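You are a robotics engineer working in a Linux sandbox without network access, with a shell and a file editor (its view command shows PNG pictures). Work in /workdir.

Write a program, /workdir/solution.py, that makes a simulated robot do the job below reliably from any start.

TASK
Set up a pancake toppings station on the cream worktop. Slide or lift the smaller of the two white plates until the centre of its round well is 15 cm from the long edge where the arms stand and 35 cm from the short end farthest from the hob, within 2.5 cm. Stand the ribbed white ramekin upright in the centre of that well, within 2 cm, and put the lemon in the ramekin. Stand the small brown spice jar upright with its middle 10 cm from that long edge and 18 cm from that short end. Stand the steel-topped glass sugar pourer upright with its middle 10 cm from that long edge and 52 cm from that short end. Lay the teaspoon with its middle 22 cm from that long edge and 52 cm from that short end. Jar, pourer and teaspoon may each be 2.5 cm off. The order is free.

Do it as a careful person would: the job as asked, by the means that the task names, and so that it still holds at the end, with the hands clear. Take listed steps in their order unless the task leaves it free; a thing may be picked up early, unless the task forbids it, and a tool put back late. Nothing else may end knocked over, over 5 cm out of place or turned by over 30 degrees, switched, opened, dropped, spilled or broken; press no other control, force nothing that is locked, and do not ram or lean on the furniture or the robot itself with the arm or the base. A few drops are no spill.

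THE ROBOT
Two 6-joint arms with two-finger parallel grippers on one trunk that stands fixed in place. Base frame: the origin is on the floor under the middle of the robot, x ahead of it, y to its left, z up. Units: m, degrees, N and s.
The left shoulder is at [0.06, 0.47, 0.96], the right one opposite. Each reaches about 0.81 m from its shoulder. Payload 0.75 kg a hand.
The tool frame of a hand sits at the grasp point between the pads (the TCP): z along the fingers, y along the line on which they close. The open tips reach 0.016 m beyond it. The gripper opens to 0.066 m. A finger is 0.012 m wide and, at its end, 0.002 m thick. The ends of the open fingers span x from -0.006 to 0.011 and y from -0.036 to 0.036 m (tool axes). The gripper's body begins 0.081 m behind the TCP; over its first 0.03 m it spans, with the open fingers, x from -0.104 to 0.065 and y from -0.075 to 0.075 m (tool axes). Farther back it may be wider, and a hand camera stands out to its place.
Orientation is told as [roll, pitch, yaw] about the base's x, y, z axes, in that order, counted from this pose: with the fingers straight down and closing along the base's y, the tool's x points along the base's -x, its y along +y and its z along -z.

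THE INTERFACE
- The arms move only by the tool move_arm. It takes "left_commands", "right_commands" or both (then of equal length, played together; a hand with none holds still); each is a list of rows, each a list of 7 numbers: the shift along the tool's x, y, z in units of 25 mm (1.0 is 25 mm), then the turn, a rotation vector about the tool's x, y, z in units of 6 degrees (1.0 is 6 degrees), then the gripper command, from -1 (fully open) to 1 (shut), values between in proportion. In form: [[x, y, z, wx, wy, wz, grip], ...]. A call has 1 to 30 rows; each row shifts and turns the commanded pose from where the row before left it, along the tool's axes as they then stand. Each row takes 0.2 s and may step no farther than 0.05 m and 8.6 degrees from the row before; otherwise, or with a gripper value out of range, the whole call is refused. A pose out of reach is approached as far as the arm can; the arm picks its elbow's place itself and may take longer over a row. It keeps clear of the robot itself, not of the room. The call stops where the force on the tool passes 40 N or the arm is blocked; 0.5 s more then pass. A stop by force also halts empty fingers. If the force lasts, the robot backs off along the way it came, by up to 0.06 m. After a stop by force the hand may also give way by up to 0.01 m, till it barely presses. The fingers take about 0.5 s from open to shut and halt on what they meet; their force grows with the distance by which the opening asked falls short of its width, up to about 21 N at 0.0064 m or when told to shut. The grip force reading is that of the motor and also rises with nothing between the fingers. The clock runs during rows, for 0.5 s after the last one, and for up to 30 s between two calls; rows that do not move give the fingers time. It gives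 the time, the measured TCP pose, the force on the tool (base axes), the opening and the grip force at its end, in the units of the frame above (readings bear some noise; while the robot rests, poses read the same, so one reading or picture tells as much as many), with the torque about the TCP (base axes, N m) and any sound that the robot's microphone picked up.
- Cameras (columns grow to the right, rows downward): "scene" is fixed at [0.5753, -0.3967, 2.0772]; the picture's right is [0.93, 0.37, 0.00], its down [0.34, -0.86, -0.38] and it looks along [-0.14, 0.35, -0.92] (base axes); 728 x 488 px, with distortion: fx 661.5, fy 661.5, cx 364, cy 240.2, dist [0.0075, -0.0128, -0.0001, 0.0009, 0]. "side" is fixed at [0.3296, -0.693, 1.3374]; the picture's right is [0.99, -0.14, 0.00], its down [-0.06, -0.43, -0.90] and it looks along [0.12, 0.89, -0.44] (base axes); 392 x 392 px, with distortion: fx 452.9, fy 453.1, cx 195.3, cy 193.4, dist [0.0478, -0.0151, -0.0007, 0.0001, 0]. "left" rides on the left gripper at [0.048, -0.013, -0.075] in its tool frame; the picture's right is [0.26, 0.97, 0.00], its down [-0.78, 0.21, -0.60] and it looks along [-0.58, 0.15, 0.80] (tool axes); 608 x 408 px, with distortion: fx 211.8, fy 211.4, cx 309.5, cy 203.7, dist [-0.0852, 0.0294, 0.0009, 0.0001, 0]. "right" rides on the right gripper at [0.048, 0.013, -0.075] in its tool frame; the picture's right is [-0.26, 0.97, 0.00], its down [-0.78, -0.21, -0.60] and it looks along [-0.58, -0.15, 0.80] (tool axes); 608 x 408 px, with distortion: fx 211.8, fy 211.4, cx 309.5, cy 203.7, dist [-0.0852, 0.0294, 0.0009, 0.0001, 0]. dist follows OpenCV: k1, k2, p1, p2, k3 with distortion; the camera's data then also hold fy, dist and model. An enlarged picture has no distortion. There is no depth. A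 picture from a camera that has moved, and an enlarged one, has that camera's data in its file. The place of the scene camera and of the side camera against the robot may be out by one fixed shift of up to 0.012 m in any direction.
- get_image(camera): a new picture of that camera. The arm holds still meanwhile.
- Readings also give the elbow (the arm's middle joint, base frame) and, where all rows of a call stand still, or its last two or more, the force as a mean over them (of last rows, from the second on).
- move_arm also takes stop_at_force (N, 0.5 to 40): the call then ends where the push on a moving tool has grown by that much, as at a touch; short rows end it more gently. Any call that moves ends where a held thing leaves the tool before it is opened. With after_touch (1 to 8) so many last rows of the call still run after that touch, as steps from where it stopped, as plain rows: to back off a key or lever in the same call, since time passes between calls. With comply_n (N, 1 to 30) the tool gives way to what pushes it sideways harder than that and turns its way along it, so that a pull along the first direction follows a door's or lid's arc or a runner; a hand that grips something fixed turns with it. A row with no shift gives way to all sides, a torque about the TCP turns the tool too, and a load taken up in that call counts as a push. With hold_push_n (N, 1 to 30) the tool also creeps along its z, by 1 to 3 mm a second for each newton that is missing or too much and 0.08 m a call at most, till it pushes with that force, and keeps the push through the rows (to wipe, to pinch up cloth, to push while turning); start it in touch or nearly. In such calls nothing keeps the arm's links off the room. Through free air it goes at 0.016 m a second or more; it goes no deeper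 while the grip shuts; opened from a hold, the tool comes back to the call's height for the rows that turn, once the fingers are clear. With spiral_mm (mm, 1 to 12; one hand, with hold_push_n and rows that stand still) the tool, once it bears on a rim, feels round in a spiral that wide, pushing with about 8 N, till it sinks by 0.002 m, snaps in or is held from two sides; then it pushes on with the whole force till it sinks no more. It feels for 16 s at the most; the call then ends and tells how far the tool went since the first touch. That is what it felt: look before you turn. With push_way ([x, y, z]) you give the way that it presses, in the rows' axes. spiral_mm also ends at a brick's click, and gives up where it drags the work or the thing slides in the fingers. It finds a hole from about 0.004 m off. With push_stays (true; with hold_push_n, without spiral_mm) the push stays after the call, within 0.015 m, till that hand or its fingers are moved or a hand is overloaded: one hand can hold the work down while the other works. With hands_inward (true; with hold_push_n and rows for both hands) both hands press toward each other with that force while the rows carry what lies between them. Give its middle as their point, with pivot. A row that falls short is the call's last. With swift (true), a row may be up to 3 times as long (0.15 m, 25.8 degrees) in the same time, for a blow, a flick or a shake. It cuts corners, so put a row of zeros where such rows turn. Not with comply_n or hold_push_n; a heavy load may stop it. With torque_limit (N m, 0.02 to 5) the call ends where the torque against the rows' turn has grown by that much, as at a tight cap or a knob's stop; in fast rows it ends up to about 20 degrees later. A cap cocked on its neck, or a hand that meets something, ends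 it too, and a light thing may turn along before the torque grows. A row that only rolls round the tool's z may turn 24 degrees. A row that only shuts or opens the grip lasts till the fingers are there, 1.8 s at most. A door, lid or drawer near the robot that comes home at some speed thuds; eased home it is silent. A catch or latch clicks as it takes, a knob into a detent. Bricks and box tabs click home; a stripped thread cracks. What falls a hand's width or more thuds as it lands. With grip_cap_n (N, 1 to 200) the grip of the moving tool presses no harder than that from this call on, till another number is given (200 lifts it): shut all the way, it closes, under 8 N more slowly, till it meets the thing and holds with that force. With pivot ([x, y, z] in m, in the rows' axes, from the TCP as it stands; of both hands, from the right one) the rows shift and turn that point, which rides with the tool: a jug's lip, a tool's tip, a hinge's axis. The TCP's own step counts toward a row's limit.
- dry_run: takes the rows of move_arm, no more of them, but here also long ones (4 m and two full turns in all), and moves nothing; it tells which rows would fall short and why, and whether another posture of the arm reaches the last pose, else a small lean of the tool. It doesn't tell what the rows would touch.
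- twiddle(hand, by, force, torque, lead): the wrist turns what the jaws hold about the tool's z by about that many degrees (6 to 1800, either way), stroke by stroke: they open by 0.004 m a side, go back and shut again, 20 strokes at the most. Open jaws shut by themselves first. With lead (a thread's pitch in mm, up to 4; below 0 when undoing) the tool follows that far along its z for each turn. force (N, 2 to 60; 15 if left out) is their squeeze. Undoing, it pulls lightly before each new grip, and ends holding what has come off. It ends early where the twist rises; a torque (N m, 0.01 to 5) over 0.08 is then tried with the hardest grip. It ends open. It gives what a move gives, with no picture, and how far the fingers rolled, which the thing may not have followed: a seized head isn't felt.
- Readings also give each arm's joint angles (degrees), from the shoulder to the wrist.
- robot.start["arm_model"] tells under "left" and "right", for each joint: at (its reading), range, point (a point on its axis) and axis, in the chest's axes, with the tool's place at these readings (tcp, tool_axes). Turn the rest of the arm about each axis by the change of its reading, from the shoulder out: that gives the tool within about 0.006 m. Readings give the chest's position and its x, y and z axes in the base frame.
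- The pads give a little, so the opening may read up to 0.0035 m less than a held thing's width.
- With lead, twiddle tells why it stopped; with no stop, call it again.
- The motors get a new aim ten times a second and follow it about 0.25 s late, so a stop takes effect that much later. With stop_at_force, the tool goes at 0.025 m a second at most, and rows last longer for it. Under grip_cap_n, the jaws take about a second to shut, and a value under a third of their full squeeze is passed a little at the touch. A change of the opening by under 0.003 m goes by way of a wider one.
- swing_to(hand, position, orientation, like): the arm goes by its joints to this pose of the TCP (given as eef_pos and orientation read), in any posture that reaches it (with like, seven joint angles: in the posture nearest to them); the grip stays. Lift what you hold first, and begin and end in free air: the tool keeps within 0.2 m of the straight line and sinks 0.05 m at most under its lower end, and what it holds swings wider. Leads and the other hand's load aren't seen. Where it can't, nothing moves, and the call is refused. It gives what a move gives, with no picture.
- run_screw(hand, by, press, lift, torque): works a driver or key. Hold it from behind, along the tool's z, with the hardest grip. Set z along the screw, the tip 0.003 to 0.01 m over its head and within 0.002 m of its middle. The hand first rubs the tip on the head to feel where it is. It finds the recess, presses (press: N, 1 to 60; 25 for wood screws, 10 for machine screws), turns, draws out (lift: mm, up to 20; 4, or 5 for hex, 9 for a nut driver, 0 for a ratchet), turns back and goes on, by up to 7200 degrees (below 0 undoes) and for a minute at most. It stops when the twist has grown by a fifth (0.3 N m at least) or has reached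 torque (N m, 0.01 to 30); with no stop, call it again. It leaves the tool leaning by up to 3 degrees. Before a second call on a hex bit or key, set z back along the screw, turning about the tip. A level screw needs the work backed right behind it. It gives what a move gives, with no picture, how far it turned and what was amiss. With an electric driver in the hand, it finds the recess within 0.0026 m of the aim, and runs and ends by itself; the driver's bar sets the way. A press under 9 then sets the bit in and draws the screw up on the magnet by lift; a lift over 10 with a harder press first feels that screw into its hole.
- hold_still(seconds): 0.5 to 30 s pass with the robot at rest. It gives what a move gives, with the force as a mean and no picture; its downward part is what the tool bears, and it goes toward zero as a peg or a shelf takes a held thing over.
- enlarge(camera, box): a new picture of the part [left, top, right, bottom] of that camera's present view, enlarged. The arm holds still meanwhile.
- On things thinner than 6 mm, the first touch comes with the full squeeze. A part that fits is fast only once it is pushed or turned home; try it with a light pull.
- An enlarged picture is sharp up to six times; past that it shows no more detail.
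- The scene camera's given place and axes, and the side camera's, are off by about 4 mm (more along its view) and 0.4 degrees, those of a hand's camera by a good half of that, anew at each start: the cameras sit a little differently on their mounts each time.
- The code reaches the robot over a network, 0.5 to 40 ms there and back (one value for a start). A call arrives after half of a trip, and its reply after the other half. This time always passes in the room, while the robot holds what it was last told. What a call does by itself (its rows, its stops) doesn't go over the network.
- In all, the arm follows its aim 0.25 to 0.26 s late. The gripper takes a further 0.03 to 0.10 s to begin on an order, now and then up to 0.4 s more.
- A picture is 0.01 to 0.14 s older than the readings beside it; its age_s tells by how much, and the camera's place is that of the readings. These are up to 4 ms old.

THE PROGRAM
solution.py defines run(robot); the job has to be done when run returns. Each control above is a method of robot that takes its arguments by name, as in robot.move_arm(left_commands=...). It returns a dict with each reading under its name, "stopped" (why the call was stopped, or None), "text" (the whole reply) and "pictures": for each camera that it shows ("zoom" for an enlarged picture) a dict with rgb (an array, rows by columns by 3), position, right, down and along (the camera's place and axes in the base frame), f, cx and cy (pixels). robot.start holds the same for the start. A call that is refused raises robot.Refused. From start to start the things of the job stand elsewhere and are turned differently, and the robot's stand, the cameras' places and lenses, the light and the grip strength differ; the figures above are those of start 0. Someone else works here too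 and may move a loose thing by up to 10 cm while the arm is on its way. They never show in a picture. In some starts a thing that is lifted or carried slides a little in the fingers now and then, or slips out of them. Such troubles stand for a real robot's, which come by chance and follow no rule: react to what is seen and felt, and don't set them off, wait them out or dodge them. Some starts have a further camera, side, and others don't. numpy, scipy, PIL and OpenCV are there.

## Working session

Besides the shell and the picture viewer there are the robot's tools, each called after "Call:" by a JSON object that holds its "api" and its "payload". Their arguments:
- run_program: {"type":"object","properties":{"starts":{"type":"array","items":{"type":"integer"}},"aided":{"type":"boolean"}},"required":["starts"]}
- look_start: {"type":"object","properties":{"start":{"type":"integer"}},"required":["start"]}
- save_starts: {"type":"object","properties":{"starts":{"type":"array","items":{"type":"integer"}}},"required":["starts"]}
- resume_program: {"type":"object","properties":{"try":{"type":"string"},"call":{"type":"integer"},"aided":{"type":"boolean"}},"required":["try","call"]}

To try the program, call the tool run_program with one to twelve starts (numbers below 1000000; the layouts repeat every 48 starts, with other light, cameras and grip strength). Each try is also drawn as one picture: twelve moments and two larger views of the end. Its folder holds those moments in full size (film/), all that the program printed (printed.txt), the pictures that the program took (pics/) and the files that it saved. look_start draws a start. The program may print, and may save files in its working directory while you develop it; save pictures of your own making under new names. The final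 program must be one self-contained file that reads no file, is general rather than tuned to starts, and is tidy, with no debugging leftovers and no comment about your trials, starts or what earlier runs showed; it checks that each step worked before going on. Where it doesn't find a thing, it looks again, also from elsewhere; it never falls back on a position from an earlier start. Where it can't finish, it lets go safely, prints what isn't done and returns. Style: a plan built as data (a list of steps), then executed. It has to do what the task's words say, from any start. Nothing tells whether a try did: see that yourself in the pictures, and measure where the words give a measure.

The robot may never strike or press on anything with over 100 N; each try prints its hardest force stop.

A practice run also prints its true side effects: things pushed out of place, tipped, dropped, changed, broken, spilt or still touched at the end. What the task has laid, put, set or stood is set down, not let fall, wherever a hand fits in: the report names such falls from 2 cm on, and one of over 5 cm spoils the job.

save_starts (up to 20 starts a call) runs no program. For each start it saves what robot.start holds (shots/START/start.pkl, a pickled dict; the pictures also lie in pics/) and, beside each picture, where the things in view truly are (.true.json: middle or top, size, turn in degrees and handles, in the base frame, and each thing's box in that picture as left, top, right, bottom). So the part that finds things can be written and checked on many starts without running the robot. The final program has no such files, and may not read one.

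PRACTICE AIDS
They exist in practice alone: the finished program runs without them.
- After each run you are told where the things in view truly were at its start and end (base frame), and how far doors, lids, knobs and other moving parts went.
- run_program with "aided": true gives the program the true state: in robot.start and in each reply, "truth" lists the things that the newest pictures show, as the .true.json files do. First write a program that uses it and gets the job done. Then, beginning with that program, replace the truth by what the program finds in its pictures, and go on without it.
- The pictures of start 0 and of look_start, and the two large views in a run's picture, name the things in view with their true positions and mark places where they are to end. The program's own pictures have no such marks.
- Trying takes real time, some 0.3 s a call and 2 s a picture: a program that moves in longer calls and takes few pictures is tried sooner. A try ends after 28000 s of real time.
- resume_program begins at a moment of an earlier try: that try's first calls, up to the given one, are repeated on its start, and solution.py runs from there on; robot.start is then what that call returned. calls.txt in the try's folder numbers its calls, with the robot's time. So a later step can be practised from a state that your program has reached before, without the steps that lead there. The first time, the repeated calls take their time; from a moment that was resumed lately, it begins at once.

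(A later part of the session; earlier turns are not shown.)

```bash
cd /workdir && wc -l src/* && cat src/a_head.py src/b_things.py src/c_view.py src/d_survey.py
```

```text
   93 src/a_head.py
   74 src/b_things.py
  221 src/c_view.py
  133 src/d_survey.py
  292 src/e_arm.py
  213 src/f_ways.py
  174 src/g_job.py
  139 src/h_plan.py
 1339 total
"""Set up a pancake toppings station on the cream worktop.

The scene camera gives a map of the worktop and the six things. Each hand finds its own place in
that map with its camera, since the motor readings are degrees and millimetres off. The plan is a
list of steps; each is carried out, measured in a new picture and repeated if it does not hold.
Lengths are in metres, angles in radians, and poses are 4 x 4 matrices in the base frame.
"""
import copy
from dataclasses import dataclass, replace
from functools import lru_cache

import cv2
import numpy as np
from scipy.spatial.transform import Rotation

DEG = np.pi / 180
UP = np.array([0.0, 0.0, 1.0])
TOP_Z = 0.85        # height of the worktop
TOP_WIDTH = 0.80    # from long edge to long edge
WORK_AREA = (0.62, 0.86)    # the part of it, from the corner, in which things are sought


# ---------------------------------------------------------------- geometry

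def norm(v):
    return np.linalg.norm(v, axis=-1)


def unit(v):
    return v / np.maximum(norm(v), 1e-12)[..., None]


def wrap(angle):
    return (angle + np.pi) % (2 * np.pi) - np.pi


def turn(axis, angle):
    """Rotation about x, y or z (0, 1, 2); an array of angles gives an array of poses."""
    i, j = (axis + 1) % 3, (axis + 2) % 3
    pose = np.tile(np.eye(4), np.shape(angle) + (1, 1))
    pose[..., i, i] = pose[..., j, j] = np.cos(angle)
    pose[..., j, i] = np.sin(angle)
    pose[..., i, j] = -pose[..., j, i]
    return pose


def shift(vector):
    pose = np.tile(np.eye(4), np.shape(vector)[:-1] + (1, 1))
    pose[..., :3, 3] = vector
    return pose


def yaw_of(pose):
    return np.arctan2(pose[1, 0], pose[0, 0])


def apply(pose, points):
    return points @ np.swapaxes(pose[..., :3, :3], -1, -2) + pose[..., None, :3, 3]


def nudge(pose, twist):
    """Shift a pose by twist[:3] and turn it about its own origin by twist[3:] (base axes)."""
    out = np.array(pose)
    out[..., :3, :3] = Rotation.from_rotvec(twist[3:]).as_matrix() @ pose[..., :3, :3]
    out[..., :3, 3] += twist[:3]
    return out


def twist_between(a, b):
    return np.r_[b[:3, 3] - a[:3, 3], Rotation.from_matrix(b[:3, :3] @ a[:3, :3].T).as_rotvec()]


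def straight(*poses, step=0.01):
    """Closely spaced poses along the straight lines through the given ones."""
    path = [poses[0]]
    for a, b in zip(poses, poses[1:]):
        twist = twist_between(a, b)
        count = int(max(norm(twist[:3]), 0.15 * norm(twist[3:])) / step) + 1
        path += [nudge(a, twist * k / count) for k in range(1, count + 1)]


def grid(*axes):
    """Every combination of the values, as one flat array for each axis."""
    return [a.ravel() for a in np.meshgrid(*axes, indexing="ij")]


def lathe(*profile):
    """Points on a body of revolution about z, from (radius, height) pairs."""
    a = np.linspace(0, 2 * np.pi, 48, endpoint=False)
    return np.vstack([np.column_stack([r * np.cos(a), r * np.sin(a), z + 0 * a]) for r, z in profile])


# ---------------------------------------------------------------- the things

# Colour cues, relative to the worktop's colour. The two tints hardly change in a shadow.
BRIGHT, YELLOW, RED = np.eye(3, dtype=np.float32)


@dataclass(frozen=True)
class Kind:
    radius: float
    height: float
    parts: tuple        # (points of a convex part, cue that is higher inside its outline than outside)
    discs: tuple = ()   # footprint of a long thing, as (place along its x, radius)
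    floor: float = 0.0  # of a dish: the height at which things rest in it

    @property
    def footprint(self):
        return self.discs or ((0.0, self.radius),)


def lemon_body():
    s = np.sin(np.linspace(-1.5, 1.5, 25))
    return lathe(*zip(0.0284 * (1 - abs(s) ** 2.25) ** (1 / 2.25), 0.038 * s))[:, [2, 0, 1]] + 0.0285 * UP


def spoon_handle():
    spine = [(0.018, 0.0018, 0.0135), (-0.02, 0.0032, 0.009), (-0.062, 0.0042, 0.0025), (-0.069, 0.002, 0.0025)]
    return np.array([(x, side * w, z - under) for x, w, z in spine for side in (-1, 1) for under in (0, 0.0025)])


def spoon_bowl():
    return lathe((1, 0.009), (0.7, 0.003), (0.3, 0.0005)) * [0.0233, 0.014, 1] + [0.047, 0, 0]


STEEL = -3 * BRIGHT - 6 * YELLOW
KINDS = {
    "plate": Kind(0.100, 0.020, ((lathe((0.0997, 0.020)), 6 * BRIGHT - 12 * YELLOW),), floor=0.006),
    "ramekin": Kind(0.045, 0.046, ((lathe((0.0447, 0.046)), 4 * BRIGHT - 10 * YELLOW),
                                   (lathe((0.0406, 0.046)), -8 * BRIGHT)), floor=0.011),
    "jar": Kind(0.0215, 0.103, ((lathe((0.0188, 0.101), (0.018, 0.103), (0.0206, 0.072), (0.0206, 0.0575)),
                                 -1.5 * BRIGHT + 3 * RED),)),
    "pourer": Kind(0.034, 0.135, ((lathe((0.0268, 0.1245), (0.0155, 0.133)), -3 * BRIGHT),
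                                  (lathe((0.0284, 0.0853), (0.033, 0.003)), -7 * BRIGHT))),
    "lemon": Kind(0.042, 0.057, ((lemon_body(), 3 * YELLOW),), ((-0.012, 0.029), (0.012, 0.029))),
    "spoon": Kind(0.070, 0.014, ((spoon_handle(), STEEL), (spoon_bowl(), STEEL)),
                  ((0.055, 0.015), (0.037, 0.015)) + tuple((x, 0.006) for x in np.arange(-0.064, 0.02, 0.01))),
}


@dataclass(eq=False)
class Thing:
    name: str
    at: np.ndarray      # the point under its middle on which it rests
    yaw: float = 0.0

    @property
    def kind(self):
        return KINDS[self.name]

    @property
    def pose(self):
        return shift(self.at) @ turn(2, self.yaw)

    def bears(self, other):
        """Whether this is a dish that the other thing is in."""
        inside = norm((other.at - self.at)[:2]) < self.kind.radius
        return self.kind.floor > 0 and other.name not in (self.name, "plate") and inside

    def cylinders(self):
        """The room it takes, as rows of x, y, radius and top."""
        along, radius = np.transpose(self.kind.footprint)
        xy = self.at[:2] + along[:, None] * self.pose[:2, 0]
        return np.column_stack([xy, radius, np.full(len(xy), self.at[2] + self.kind.height)])


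# ---------------------------------------------------------------- pictures

def sample(image, uv):
    return cv2.remap(image, uv.astype(np.float32), None, cv2.INTER_LINEAR)


def outline(cloud, eye, count=72):
    """Points and tangents along the outline of a convex cloud, evenly spaced as seen from the eye."""
    rays = unit(cloud - eye)
    ahead = unit(rays.mean(0))
    for k in range(1, 40):
        if (rays @ ahead).min() < 0.05:
            ahead = unit(ahead + rays[(rays @ ahead).argmin()] / (k + 2))
    across = unit(np.cross(ahead, [1, 0.3, 0.1]))
    uv = rays @ np.column_stack([across, np.cross(ahead, across)]) / np.maximum(rays @ ahead, 1e-3)[:, None]
    hull = cv2.convexHull((uv * 1e4).astype(np.float32), returnPoints=False)[:, 0]
    hull = np.r_[hull, hull[0]]
    arc = np.r_[0, np.cumsum(norm(np.diff(rays[hull], axis=0)))]
    even = np.linspace(0, arc[-1], count, endpoint=False)
    points = np.column_stack([np.interp(even, arc, cloud[hull, i]) for i in range(3)])
    return points, unit(np.roll(points, -1, 0) - np.roll(points, 1, 0))


def cues(rgb, reference):
    """Brightness and the two tints of each pixel."""
    red, green, blue = np.moveaxis(rgb / np.maximum(reference, 1).astype(np.float32), 2, 0)
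    bright = (red + green) / 2
    scale = 0.15 + 0.85 * bright
    return np.dstack([bright, (green - blue) / scale, (red - green) / scale])


def edge_line(a, b, eye, count):
    """Points and tangents from a to b, evenly spaced as seen from the eye."""
    tangent = unit(b - a)
    foot = (eye - a) @ tangent
    distance = norm(eye - a - foot * tangent)
    ends = np.arctan((np.array([0, norm(b - a)]) - foot) / distance)
    along = foot + distance * np.tan(np.linspace(*ends, count))
    return a + along[:, None] * tangent, np.tile(tangent, (count, 1))


@dataclass
class Match:
    """Points of a model's outline, paired with the edge that a picture shows near them."""
    points: np.ndarray
    pixels: np.ndarray
    normals: np.ndarray
    score: float    # 0 to 1: how clearly the edge shows where the outline is in view
    share: float    # how much of the outline is in view

    def misfit(self, view, moved=np.eye(4)):
        return ((view.project(apply(moved, self.points)) - self.pixels) * self.normals).sum(1)


class View:
    """A picture with its camera."""

    def __init__(self, picture):
        self.rgb = np.asarray(picture["rgb"], np.float32)
        self.pose = shift(picture["position"])
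        axes = np.column_stack([picture["right"], picture["down"], picture["along"]])
        self.pose[:3, :3] = Rotation.from_matrix(axes).as_matrix()
        self.focal = np.array([picture["f"], picture.get("fy", picture["f"])])
        self.centre = np.array([picture["cx"], picture["cy"]]) - 0.5
        self.dist = np.array(picture.get("dist", np.zeros(5)), float)
        self.usable = np.ones(self.rgb.shape[:2], np.float32)
        self.colour = cues(self.rgb, np.percentile(self.rgb[::4, ::4], 85, axis=(0, 1)))

    @property
    def eye(self):
        return self.pose[:3, 3]

    def seen_from(self, pose):
        view = copy.copy(self)
        view.pose = pose
        return view

    def without(self, *clouds, margin):
        """The view with what the convex clouds cover, and so many pixels around it, left out."""
        view = copy.copy(self)
        covered = np.zeros(self.usable.shape, np.uint8)
        for cloud in clouds:
            cv2.fillConvexPoly(covered, cv2.convexHull(self.project(cloud).clip(-3000, 3000).astype(np.int32)), 1)
        view.usable = self.usable * (1 - cv2.dilate(covered, np.ones((2 * margin + 1,) * 2, np.uint8)))
        return view

    def project(self, points):
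        local = (points - self.eye) @ self.pose[:3, :3]
        x, y = (local[..., i] / np.maximum(local[..., 2], 1e-4) for i in (0, 1))
        k1, k2, p1, p2, k3 = self.dist
        r2 = x * x + y * y
        gain = 1 + r2 * (k1 + r2 * (k2 + r2 * k3))
        bent = [x * gain + 2 * p1 * x * y + p2 * (r2 + 2 * x * x),
                y * gain + 2 * p2 * x * y + p1 * (r2 + 2 * y * y)]
        return np.stack(bent, -1) * self.focal + self.centre

    def on_plane(self, pixels, z):
        """Where the rays through the pixels meet the level z."""
        flat = ((np.asarray(pixels, float) - self.centre) / self.focal).reshape(-1, 1, 2)
        flat = cv2.undistortPoints(flat, np.eye(3), self.dist)[:, 0]
        rays = np.column_stack([flat, np.ones(len(flat))]) @ self.pose[:3, :3].T
        return self.eye + rays * ((z - self.eye[2]) / np.minimum(rays[:, 2], -1e-6))[:, None]

    def balance(self, corner):
        """Express the colours relative to the worktop's."""
        u, v = grid(np.arange(4, self.rgb.shape[1], 8), np.arange(4, self.rgb.shape[0], 8))
        local = apply(np.linalg.inv(corner), self.on_plane(np.column_stack([u, v]), TOP_Z))[:, :2]
        on_top = (local > 0).all(1) & (local < [TOP_WIDTH, WORK_AREA[1]]).all(1) & (self.usable[v, u] > 0)
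        if on_top.sum() > 30:
            colours = self.rgb[v[on_top], u[on_top]]
            colours = colours[colours[:, 1] >= np.percentile(colours[:, 1], 35)]
            self.colour = cues(self.rgb, np.median(colours, axis=0))

    def match(self, points, tangents, cue, reach, line=False, blockers=()):
        """Slide an outline by up to reach pixels onto the picture's edges. None if it is out of view."""
        pixels = self.project(points)
        along = unit(self.project(points + 1e-4 * tangents) - pixels)
        normals = np.column_stack([along[:, 1], -along[:, 0]])
        seen = (sample(self.usable, pixels[None])[0] > 0.9) & ((points - self.eye) @ self.pose[:3, 2] > 0.015)
        if len(blockers):
            way = self.eye - points
            steps = np.linspace(0.02, 0.9, 24)[:, None, None] * np.minimum(1, 0.25 / norm(way))[:, None]
            seen &= cylinder_distance(points + steps * way, blockers).min(0) > 0
        if seen.sum() < 10:
            return None
        points, pixels, normals = points[seen], pixels[seen], normals[seen]

        half = int(1.5 * reach) + 7
        across = pixels[:, None] + np.arange(-half, half + 1)[None, :, None] * normals[:, None]
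        step = np.array([[0.15, 0.4, 0.45, 0, -0.45, -0.4, -0.15]], np.float32)
        edge = cv2.filter2D(sample(self.colour, across) @ cue.astype(np.float32), -1, step)
        edge *= cv2.erode(sample(self.usable, across), np.ones((1, 7), np.uint8)) > 0.9
        strength = np.tanh(np.maximum(edge, 0))
        play = int(np.clip(0.0012 * self.focal[0] / norm(points - self.eye).mean(), 1, 4))
        strength = (strength + cv2.dilate(strength, np.ones((1, 2 * play + 1), np.uint8))) / 2

        basis = normals
        if line:
            far = norm(pixels - pixels[0]) / norm(pixels[-1] - pixels[0])
            basis = np.column_stack([1 - far, far])
        slides = np.column_stack(grid(*[np.arange(-reach, reach + 1)] * 2))
        columns = np.rint(slides @ basis.T).astype(int) + half
        rows = np.arange(len(points))
        scores = strength[rows, columns].mean(1)
        best = columns[(scores - 0.03 * (norm(slides) / reach) ** 2).argmax()]
        best = best + edge[rows[:, None], best[:, None] + np.arange(-2, 3)].argmax(1) - 2
        before, peak, after = (edge[rows, best + k] for k in (-1, 0, 1))
        good = (peak > 0.25) & (peak >= before) & (peak >= after)
        offset = best - half + 0.5 * (before - after) / np.minimum(before - 2 * peak + after, -1e-6)
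        found = pixels + offset[:, None] * normals
        return Match(points[good], found[good], normals[good], float(scores.max()), float(seen.mean()))

    def match_thing(self, thing, reach, others=(), pose=None):
        """Matches for those of a thing's parts that are in view and not behind the other things."""
        pose = thing.pose if pose is None else pose
        blockers = cylinders_of(t for t in others if t.name not in (thing.name, "plate", "spoon"))
        found = (self.match(*outline(apply(pose, cloud), self.eye), cue, reach, blockers=blockers)
                 for cloud, cue in thing.kind.parts)
        return [m for m in found if m]

    def match_worktop(self, corner, reach, others=(), edges=3):
        """Matches for the near long edge, the short end and the far long edge."""
        ends = apply(corner, np.array([[0, 0.8, 0], [0, 0, 0], [TOP_WIDTH, 0, 0], [TOP_WIDTH, 1.1, 0]]))
        found = (self.match(*edge_line(ends[k + 1], ends[k], self.eye, 120), 3 * BRIGHT, reach, True,
                            cylinders_of(others)) for k in range(edges))
        return [m for m in found if m and m.score > 0.4]

    def fit_pose(self, thing, pose, give, reaches, others=()):
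        """Refine a thing's pose, which may be off by about the twist give. Returns it and how well it shows."""
        x, score = np.zeros(6), 0.0
        for reach in reaches:
            matches = self.match_thing(thing, reach, others, nudge(pose, x * give))
            if sum(len(m.points) for m in matches) < 12:
                return pose, 0.0
            back = np.linalg.inv(nudge(pose, x * give))
            x = robust_fit(lambda y: [m.misfit(self, nudge(pose, y * give) @ back) for m in matches], x, reach)[0]
            score = np.average([m.score for m in matches], weights=[m.share for m in matches])
        return nudge(pose, x * give), float(score)

    def fit_thing(self, thing, reaches, others=()):
        """The same for a thing at rest."""
        give = np.array([0.02, 0.02, 0, 0, 0, 0.3 if thing.kind.discs else 0])
        pose, score = self.fit_pose(thing, thing.pose, give, reaches, others)
        return Thing(thing.name, pose[:3, 3], yaw_of(pose)), score


def robust_fit(misfits, x, reach):
    """Least squares that ignores stray edge points. x is in units of its expected size.

    Returns x and its covariance.
    """
    scale = max(0.8, reach / 5)
    for _ in range(6):
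        residual = np.concatenate(misfits(x))
        slope = np.column_stack([(np.concatenate(misfits(x + 1e-3 * e)) - residual) / 1e-3 for e in np.eye(len(x))])
        step = np.zeros(len(x))
        for widen in (4, 2, 1, 1):
            weight = 0.15 / (1 + ((residual + slope @ step) / (widen * scale)) ** 2)
            information = slope.T @ (weight[:, None] * slope) + np.eye(len(x))
            step = -np.linalg.solve(information, slope.T @ (weight * residual) + x)
        x = x + step
        if abs(slope @ step).max() < 0.1:
            break
    return x, np.linalg.inv(information)


def cylinders_of(things):
    return np.vstack([np.zeros((0, 4))] + [t.cylinders() for t in things])


def cylinder_distance(points, cylinders):
    """Distance from each point to the nearest of the upright cylinders; negative inside one."""
    nearest = np.full(points.shape[:-1], np.inf, points.dtype)
    for x, y, radius, top in cylinders.tolist():
        beside = np.sqrt((points[..., 0] - x) ** 2 + (points[..., 1] - y) ** 2) - radius
        above = points[..., 2] - top
        outside = np.sqrt(np.maximum(beside, 0) ** 2 + np.maximum(above, 0) ** 2)
        nearest = np.minimum(nearest, outside + np.minimum(np.maximum(beside, above), 0))
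    return nearest


# ---------------------------------------------------------------- finding things

CELL = 0.002    # grid of the plan views in which things are sought
CLEAR_SCORE = 0.42


def find_corner(view):
    """The worktop's corner as a pose: x runs away from the arms' long edge, y toward the hob.

    The view's camera is corrected on the way, so that the worktop is square and of its true width.
    """
    grey = cv2.GaussianBlur(view.rgb.mean(2), (0, 0), 1).astype(np.uint8)
    bright = cv2.threshold(grey, 0, 1, cv2.THRESH_OTSU)[1]
    border = max(cv2.findContours(bright, cv2.RETR_EXTERNAL, cv2.CHAIN_APPROX_NONE)[0], key=cv2.contourArea)[:, 0]
    border = border[(border > 2).all(1) & (border < np.array(grey.shape[::-1]) - 3).all(1)]
    if len(border) < 100:
        return None
    points = view.on_plane(border, TOP_Z)

    def candidate(angle):
        local = apply(turn(2, -angle), points)[:, :2]
        least = np.percentile(local, 3, axis=0)
        return (abs(local - least) < 0.004).sum(), turn(2, angle) @ shift([*least, TOP_Z])

    corner = max(map(candidate, np.arange(-30, 30, 0.25) * DEG), key=lambda c: c[0])[1]

    def moved(x):
        return shift([0.02 * x[0], 0.02 * x[1], 0]) @ turn(2, 0.05 * x[2])

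    def seen(x):
        return view.seen_from(nudge(view.pose, np.array([0, 0, 0.01 * x[3], 0.004 * x[4], 0.004 * x[5], 0])))

    x = np.zeros(6)
    for reach in (8, 3):
        if len(seen(x).match_worktop(moved(x) @ corner, reach, edges=2)) < 2:
            return None
        matches = seen(x).match_worktop(moved(x) @ corner, reach)
        back = np.linalg.inv(moved(x))
        x = robust_fit(lambda y: [m.misfit(seen(y), moved(y) @ back) for m in matches], x, reach)[0]
    LOG('corner', (moved(x) @ corner)[:3, 3].round(4), x.round(2), len(matches))
    view.pose = seen(x).pose
    return moved(x) @ corner


def plan_view(view, corner, height):
    """The picture laid out on a level grid at a height over the worktop, and the grid's points on the worktop."""
    x, y = np.meshgrid(np.arange(-0.04, WORK_AREA[0], CELL), np.arange(-0.04, WORK_AREA[1], CELL))
    points = apply(corner, np.dstack([x, y, 0 * x]))
    pixels = view.project(points + height * UP)
    behind = view.eye + (points + height * UP - view.eye) * (view.eye[2] - TOP_Z) / (view.eye[2] - TOP_Z - height)
    on_top = (apply(np.linalg.inv(corner), behind)[..., :2] > 0.004).all(2) & (sample(view.usable, pixels) > 0.9)
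    return sample(view.colour, pixels), on_top, points


def stencil(points, size):
    """The filled outline of points about the origin, as a kernel for a plan view."""
    kernel = np.zeros((2 * size + 1,) * 2, np.uint8)
    hull = cv2.convexHull(np.rint((points[:, :2] / CELL + size) * 16).astype(np.int32))
    return cv2.fillConvexPoly(kernel, hull, 1, shift=4).astype(np.float32)


def blob_score(mask, stencils):
    """How fully the mask covers all the stencils and leaves a band around them empty."""
    whole = np.maximum.reduce(stencils)
    band = cv2.dilate(whole, np.ones((11, 11))) - cv2.dilate(whole, np.ones((5, 5)))
    inside = np.prod([np.maximum(cv2.filter2D(mask, -1, s / s.sum()), 0) for s in stencils], axis=0)
    return inside ** (1 / len(stencils)) - cv2.filter2D(mask, -1, band / band.sum())


def ring_score(image, radius):
    """How evenly the image falls off outward across a circle about each cell."""
    size = int(radius / CELL) + 3
    x, y = np.meshgrid(*[np.arange(-size, size + 1, dtype=np.float32)] * 2)
    distance = np.maximum(np.hypot(x, y), 1)
    ring = np.maximum(0, 1 - abs(distance - radius / CELL))
    dx, dy = (cv2.Sobel(image, -1, *order, scale=0.35) for order in ((1, 0), (0, 1)))
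    slope = np.hypot(dx, dy) + 1e-6
    return -sum(cv2.filter2D(d * np.tanh(slope) / slope, -1, ring * k / distance / ring.sum())
                for d, k in ((dx, x), (dy, y)))


def likely_places(view, corner, name):
    """The few places in the picture that look most like the thing."""
    kind = KINDS[name]
    height = kind.parts[0][0][:, 2].mean() if kind.discs else kind.parts[0][0][0, 2]
    colour, on_top, points = plan_view(view, corner, height)
    light, yellow, red = np.moveaxis(colour, 2, 0)
    steel = on_top & (red < 0.17) & (yellow < 0.35)
    if name == "spoon":
        around = cv2.morphologyEx(np.minimum(light, 1), cv2.MORPH_CLOSE, np.ones((17, 17), np.uint8))
        mask = np.clip((around - light - 0.1) / 0.25, 0, 1) * steel
    else:
        mask = {"lemon": yellow > 0.45, "jar": (red > 0.18) & (yellow < 0.5),
                "pourer": steel & (light < 0.55)}.get(name, on_top).astype(np.float32)

    yaws = np.zeros(1)
    if kind.discs:
        yaws = np.arange(0, 360, 4) * DEG if name == "spoon" else np.arange(0, 180, 15) * DEG
        size = int(kind.radius / CELL) + 7
        scores = np.array([blob_score(mask, [stencil(apply(turn(2, yaw), cloud), size) for cloud, _ in kind.parts])
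                           for yaw in yaws])
    else:
        rims = [(cloud[0, 0], cue) for cloud, cue in kind.parts if abs(cloud[0, 2] - height) < 0.002]
        disc = stencil(lathe((rims[0][0], 0)), int(kind.radius / CELL) + 1)
        filled = np.clip(2 * cv2.filter2D(mask, -1, disc / disc.sum()), 0, 1)
        scores = np.mean([ring_score(colour @ cue, radius) for radius, cue in rims], axis=0)[None] * filled

    best, places = scores.max(0), []
    floor = max(0.12, 0.6 * best.max())
    while len(places) < 3 and best.max() > floor:
        cell = np.unravel_index(best.argmax(), best.shape)
        places.append((Thing(name, points[cell], yaws[scores[:, cell[0], cell[1]].argmax()]), best[cell]))
        best[norm(points - points[cell]) < 0.02] = 0
    return places


def rest_height(thing, others):
    return max([TOP_Z] + [t.at[2] + t.kind.floor for t in others if t.bears(thing)])


def find_thing(view, corner, name, others):
    """The thing as the picture shows it, or None. The others may hide parts of it or lie under it."""
    found = []
    for thing, likeness in likely_places(view, corner, name):
        ray = view.eye - thing.at
        thing.at = thing.at + ray / ray[2] * (rest_height(thing, others) - TOP_Z)
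        thing, score = view.fit_thing(thing, (5, 3, 2), others)
        if score > CLEAR_SCORE:
            found.append((score + likeness, thing))
        LOG('   cand', name, thing.at.round(3), round(float(likeness), 2), round(score, 2))
    return max(found, key=lambda f: f[0])[1] if found else None
```

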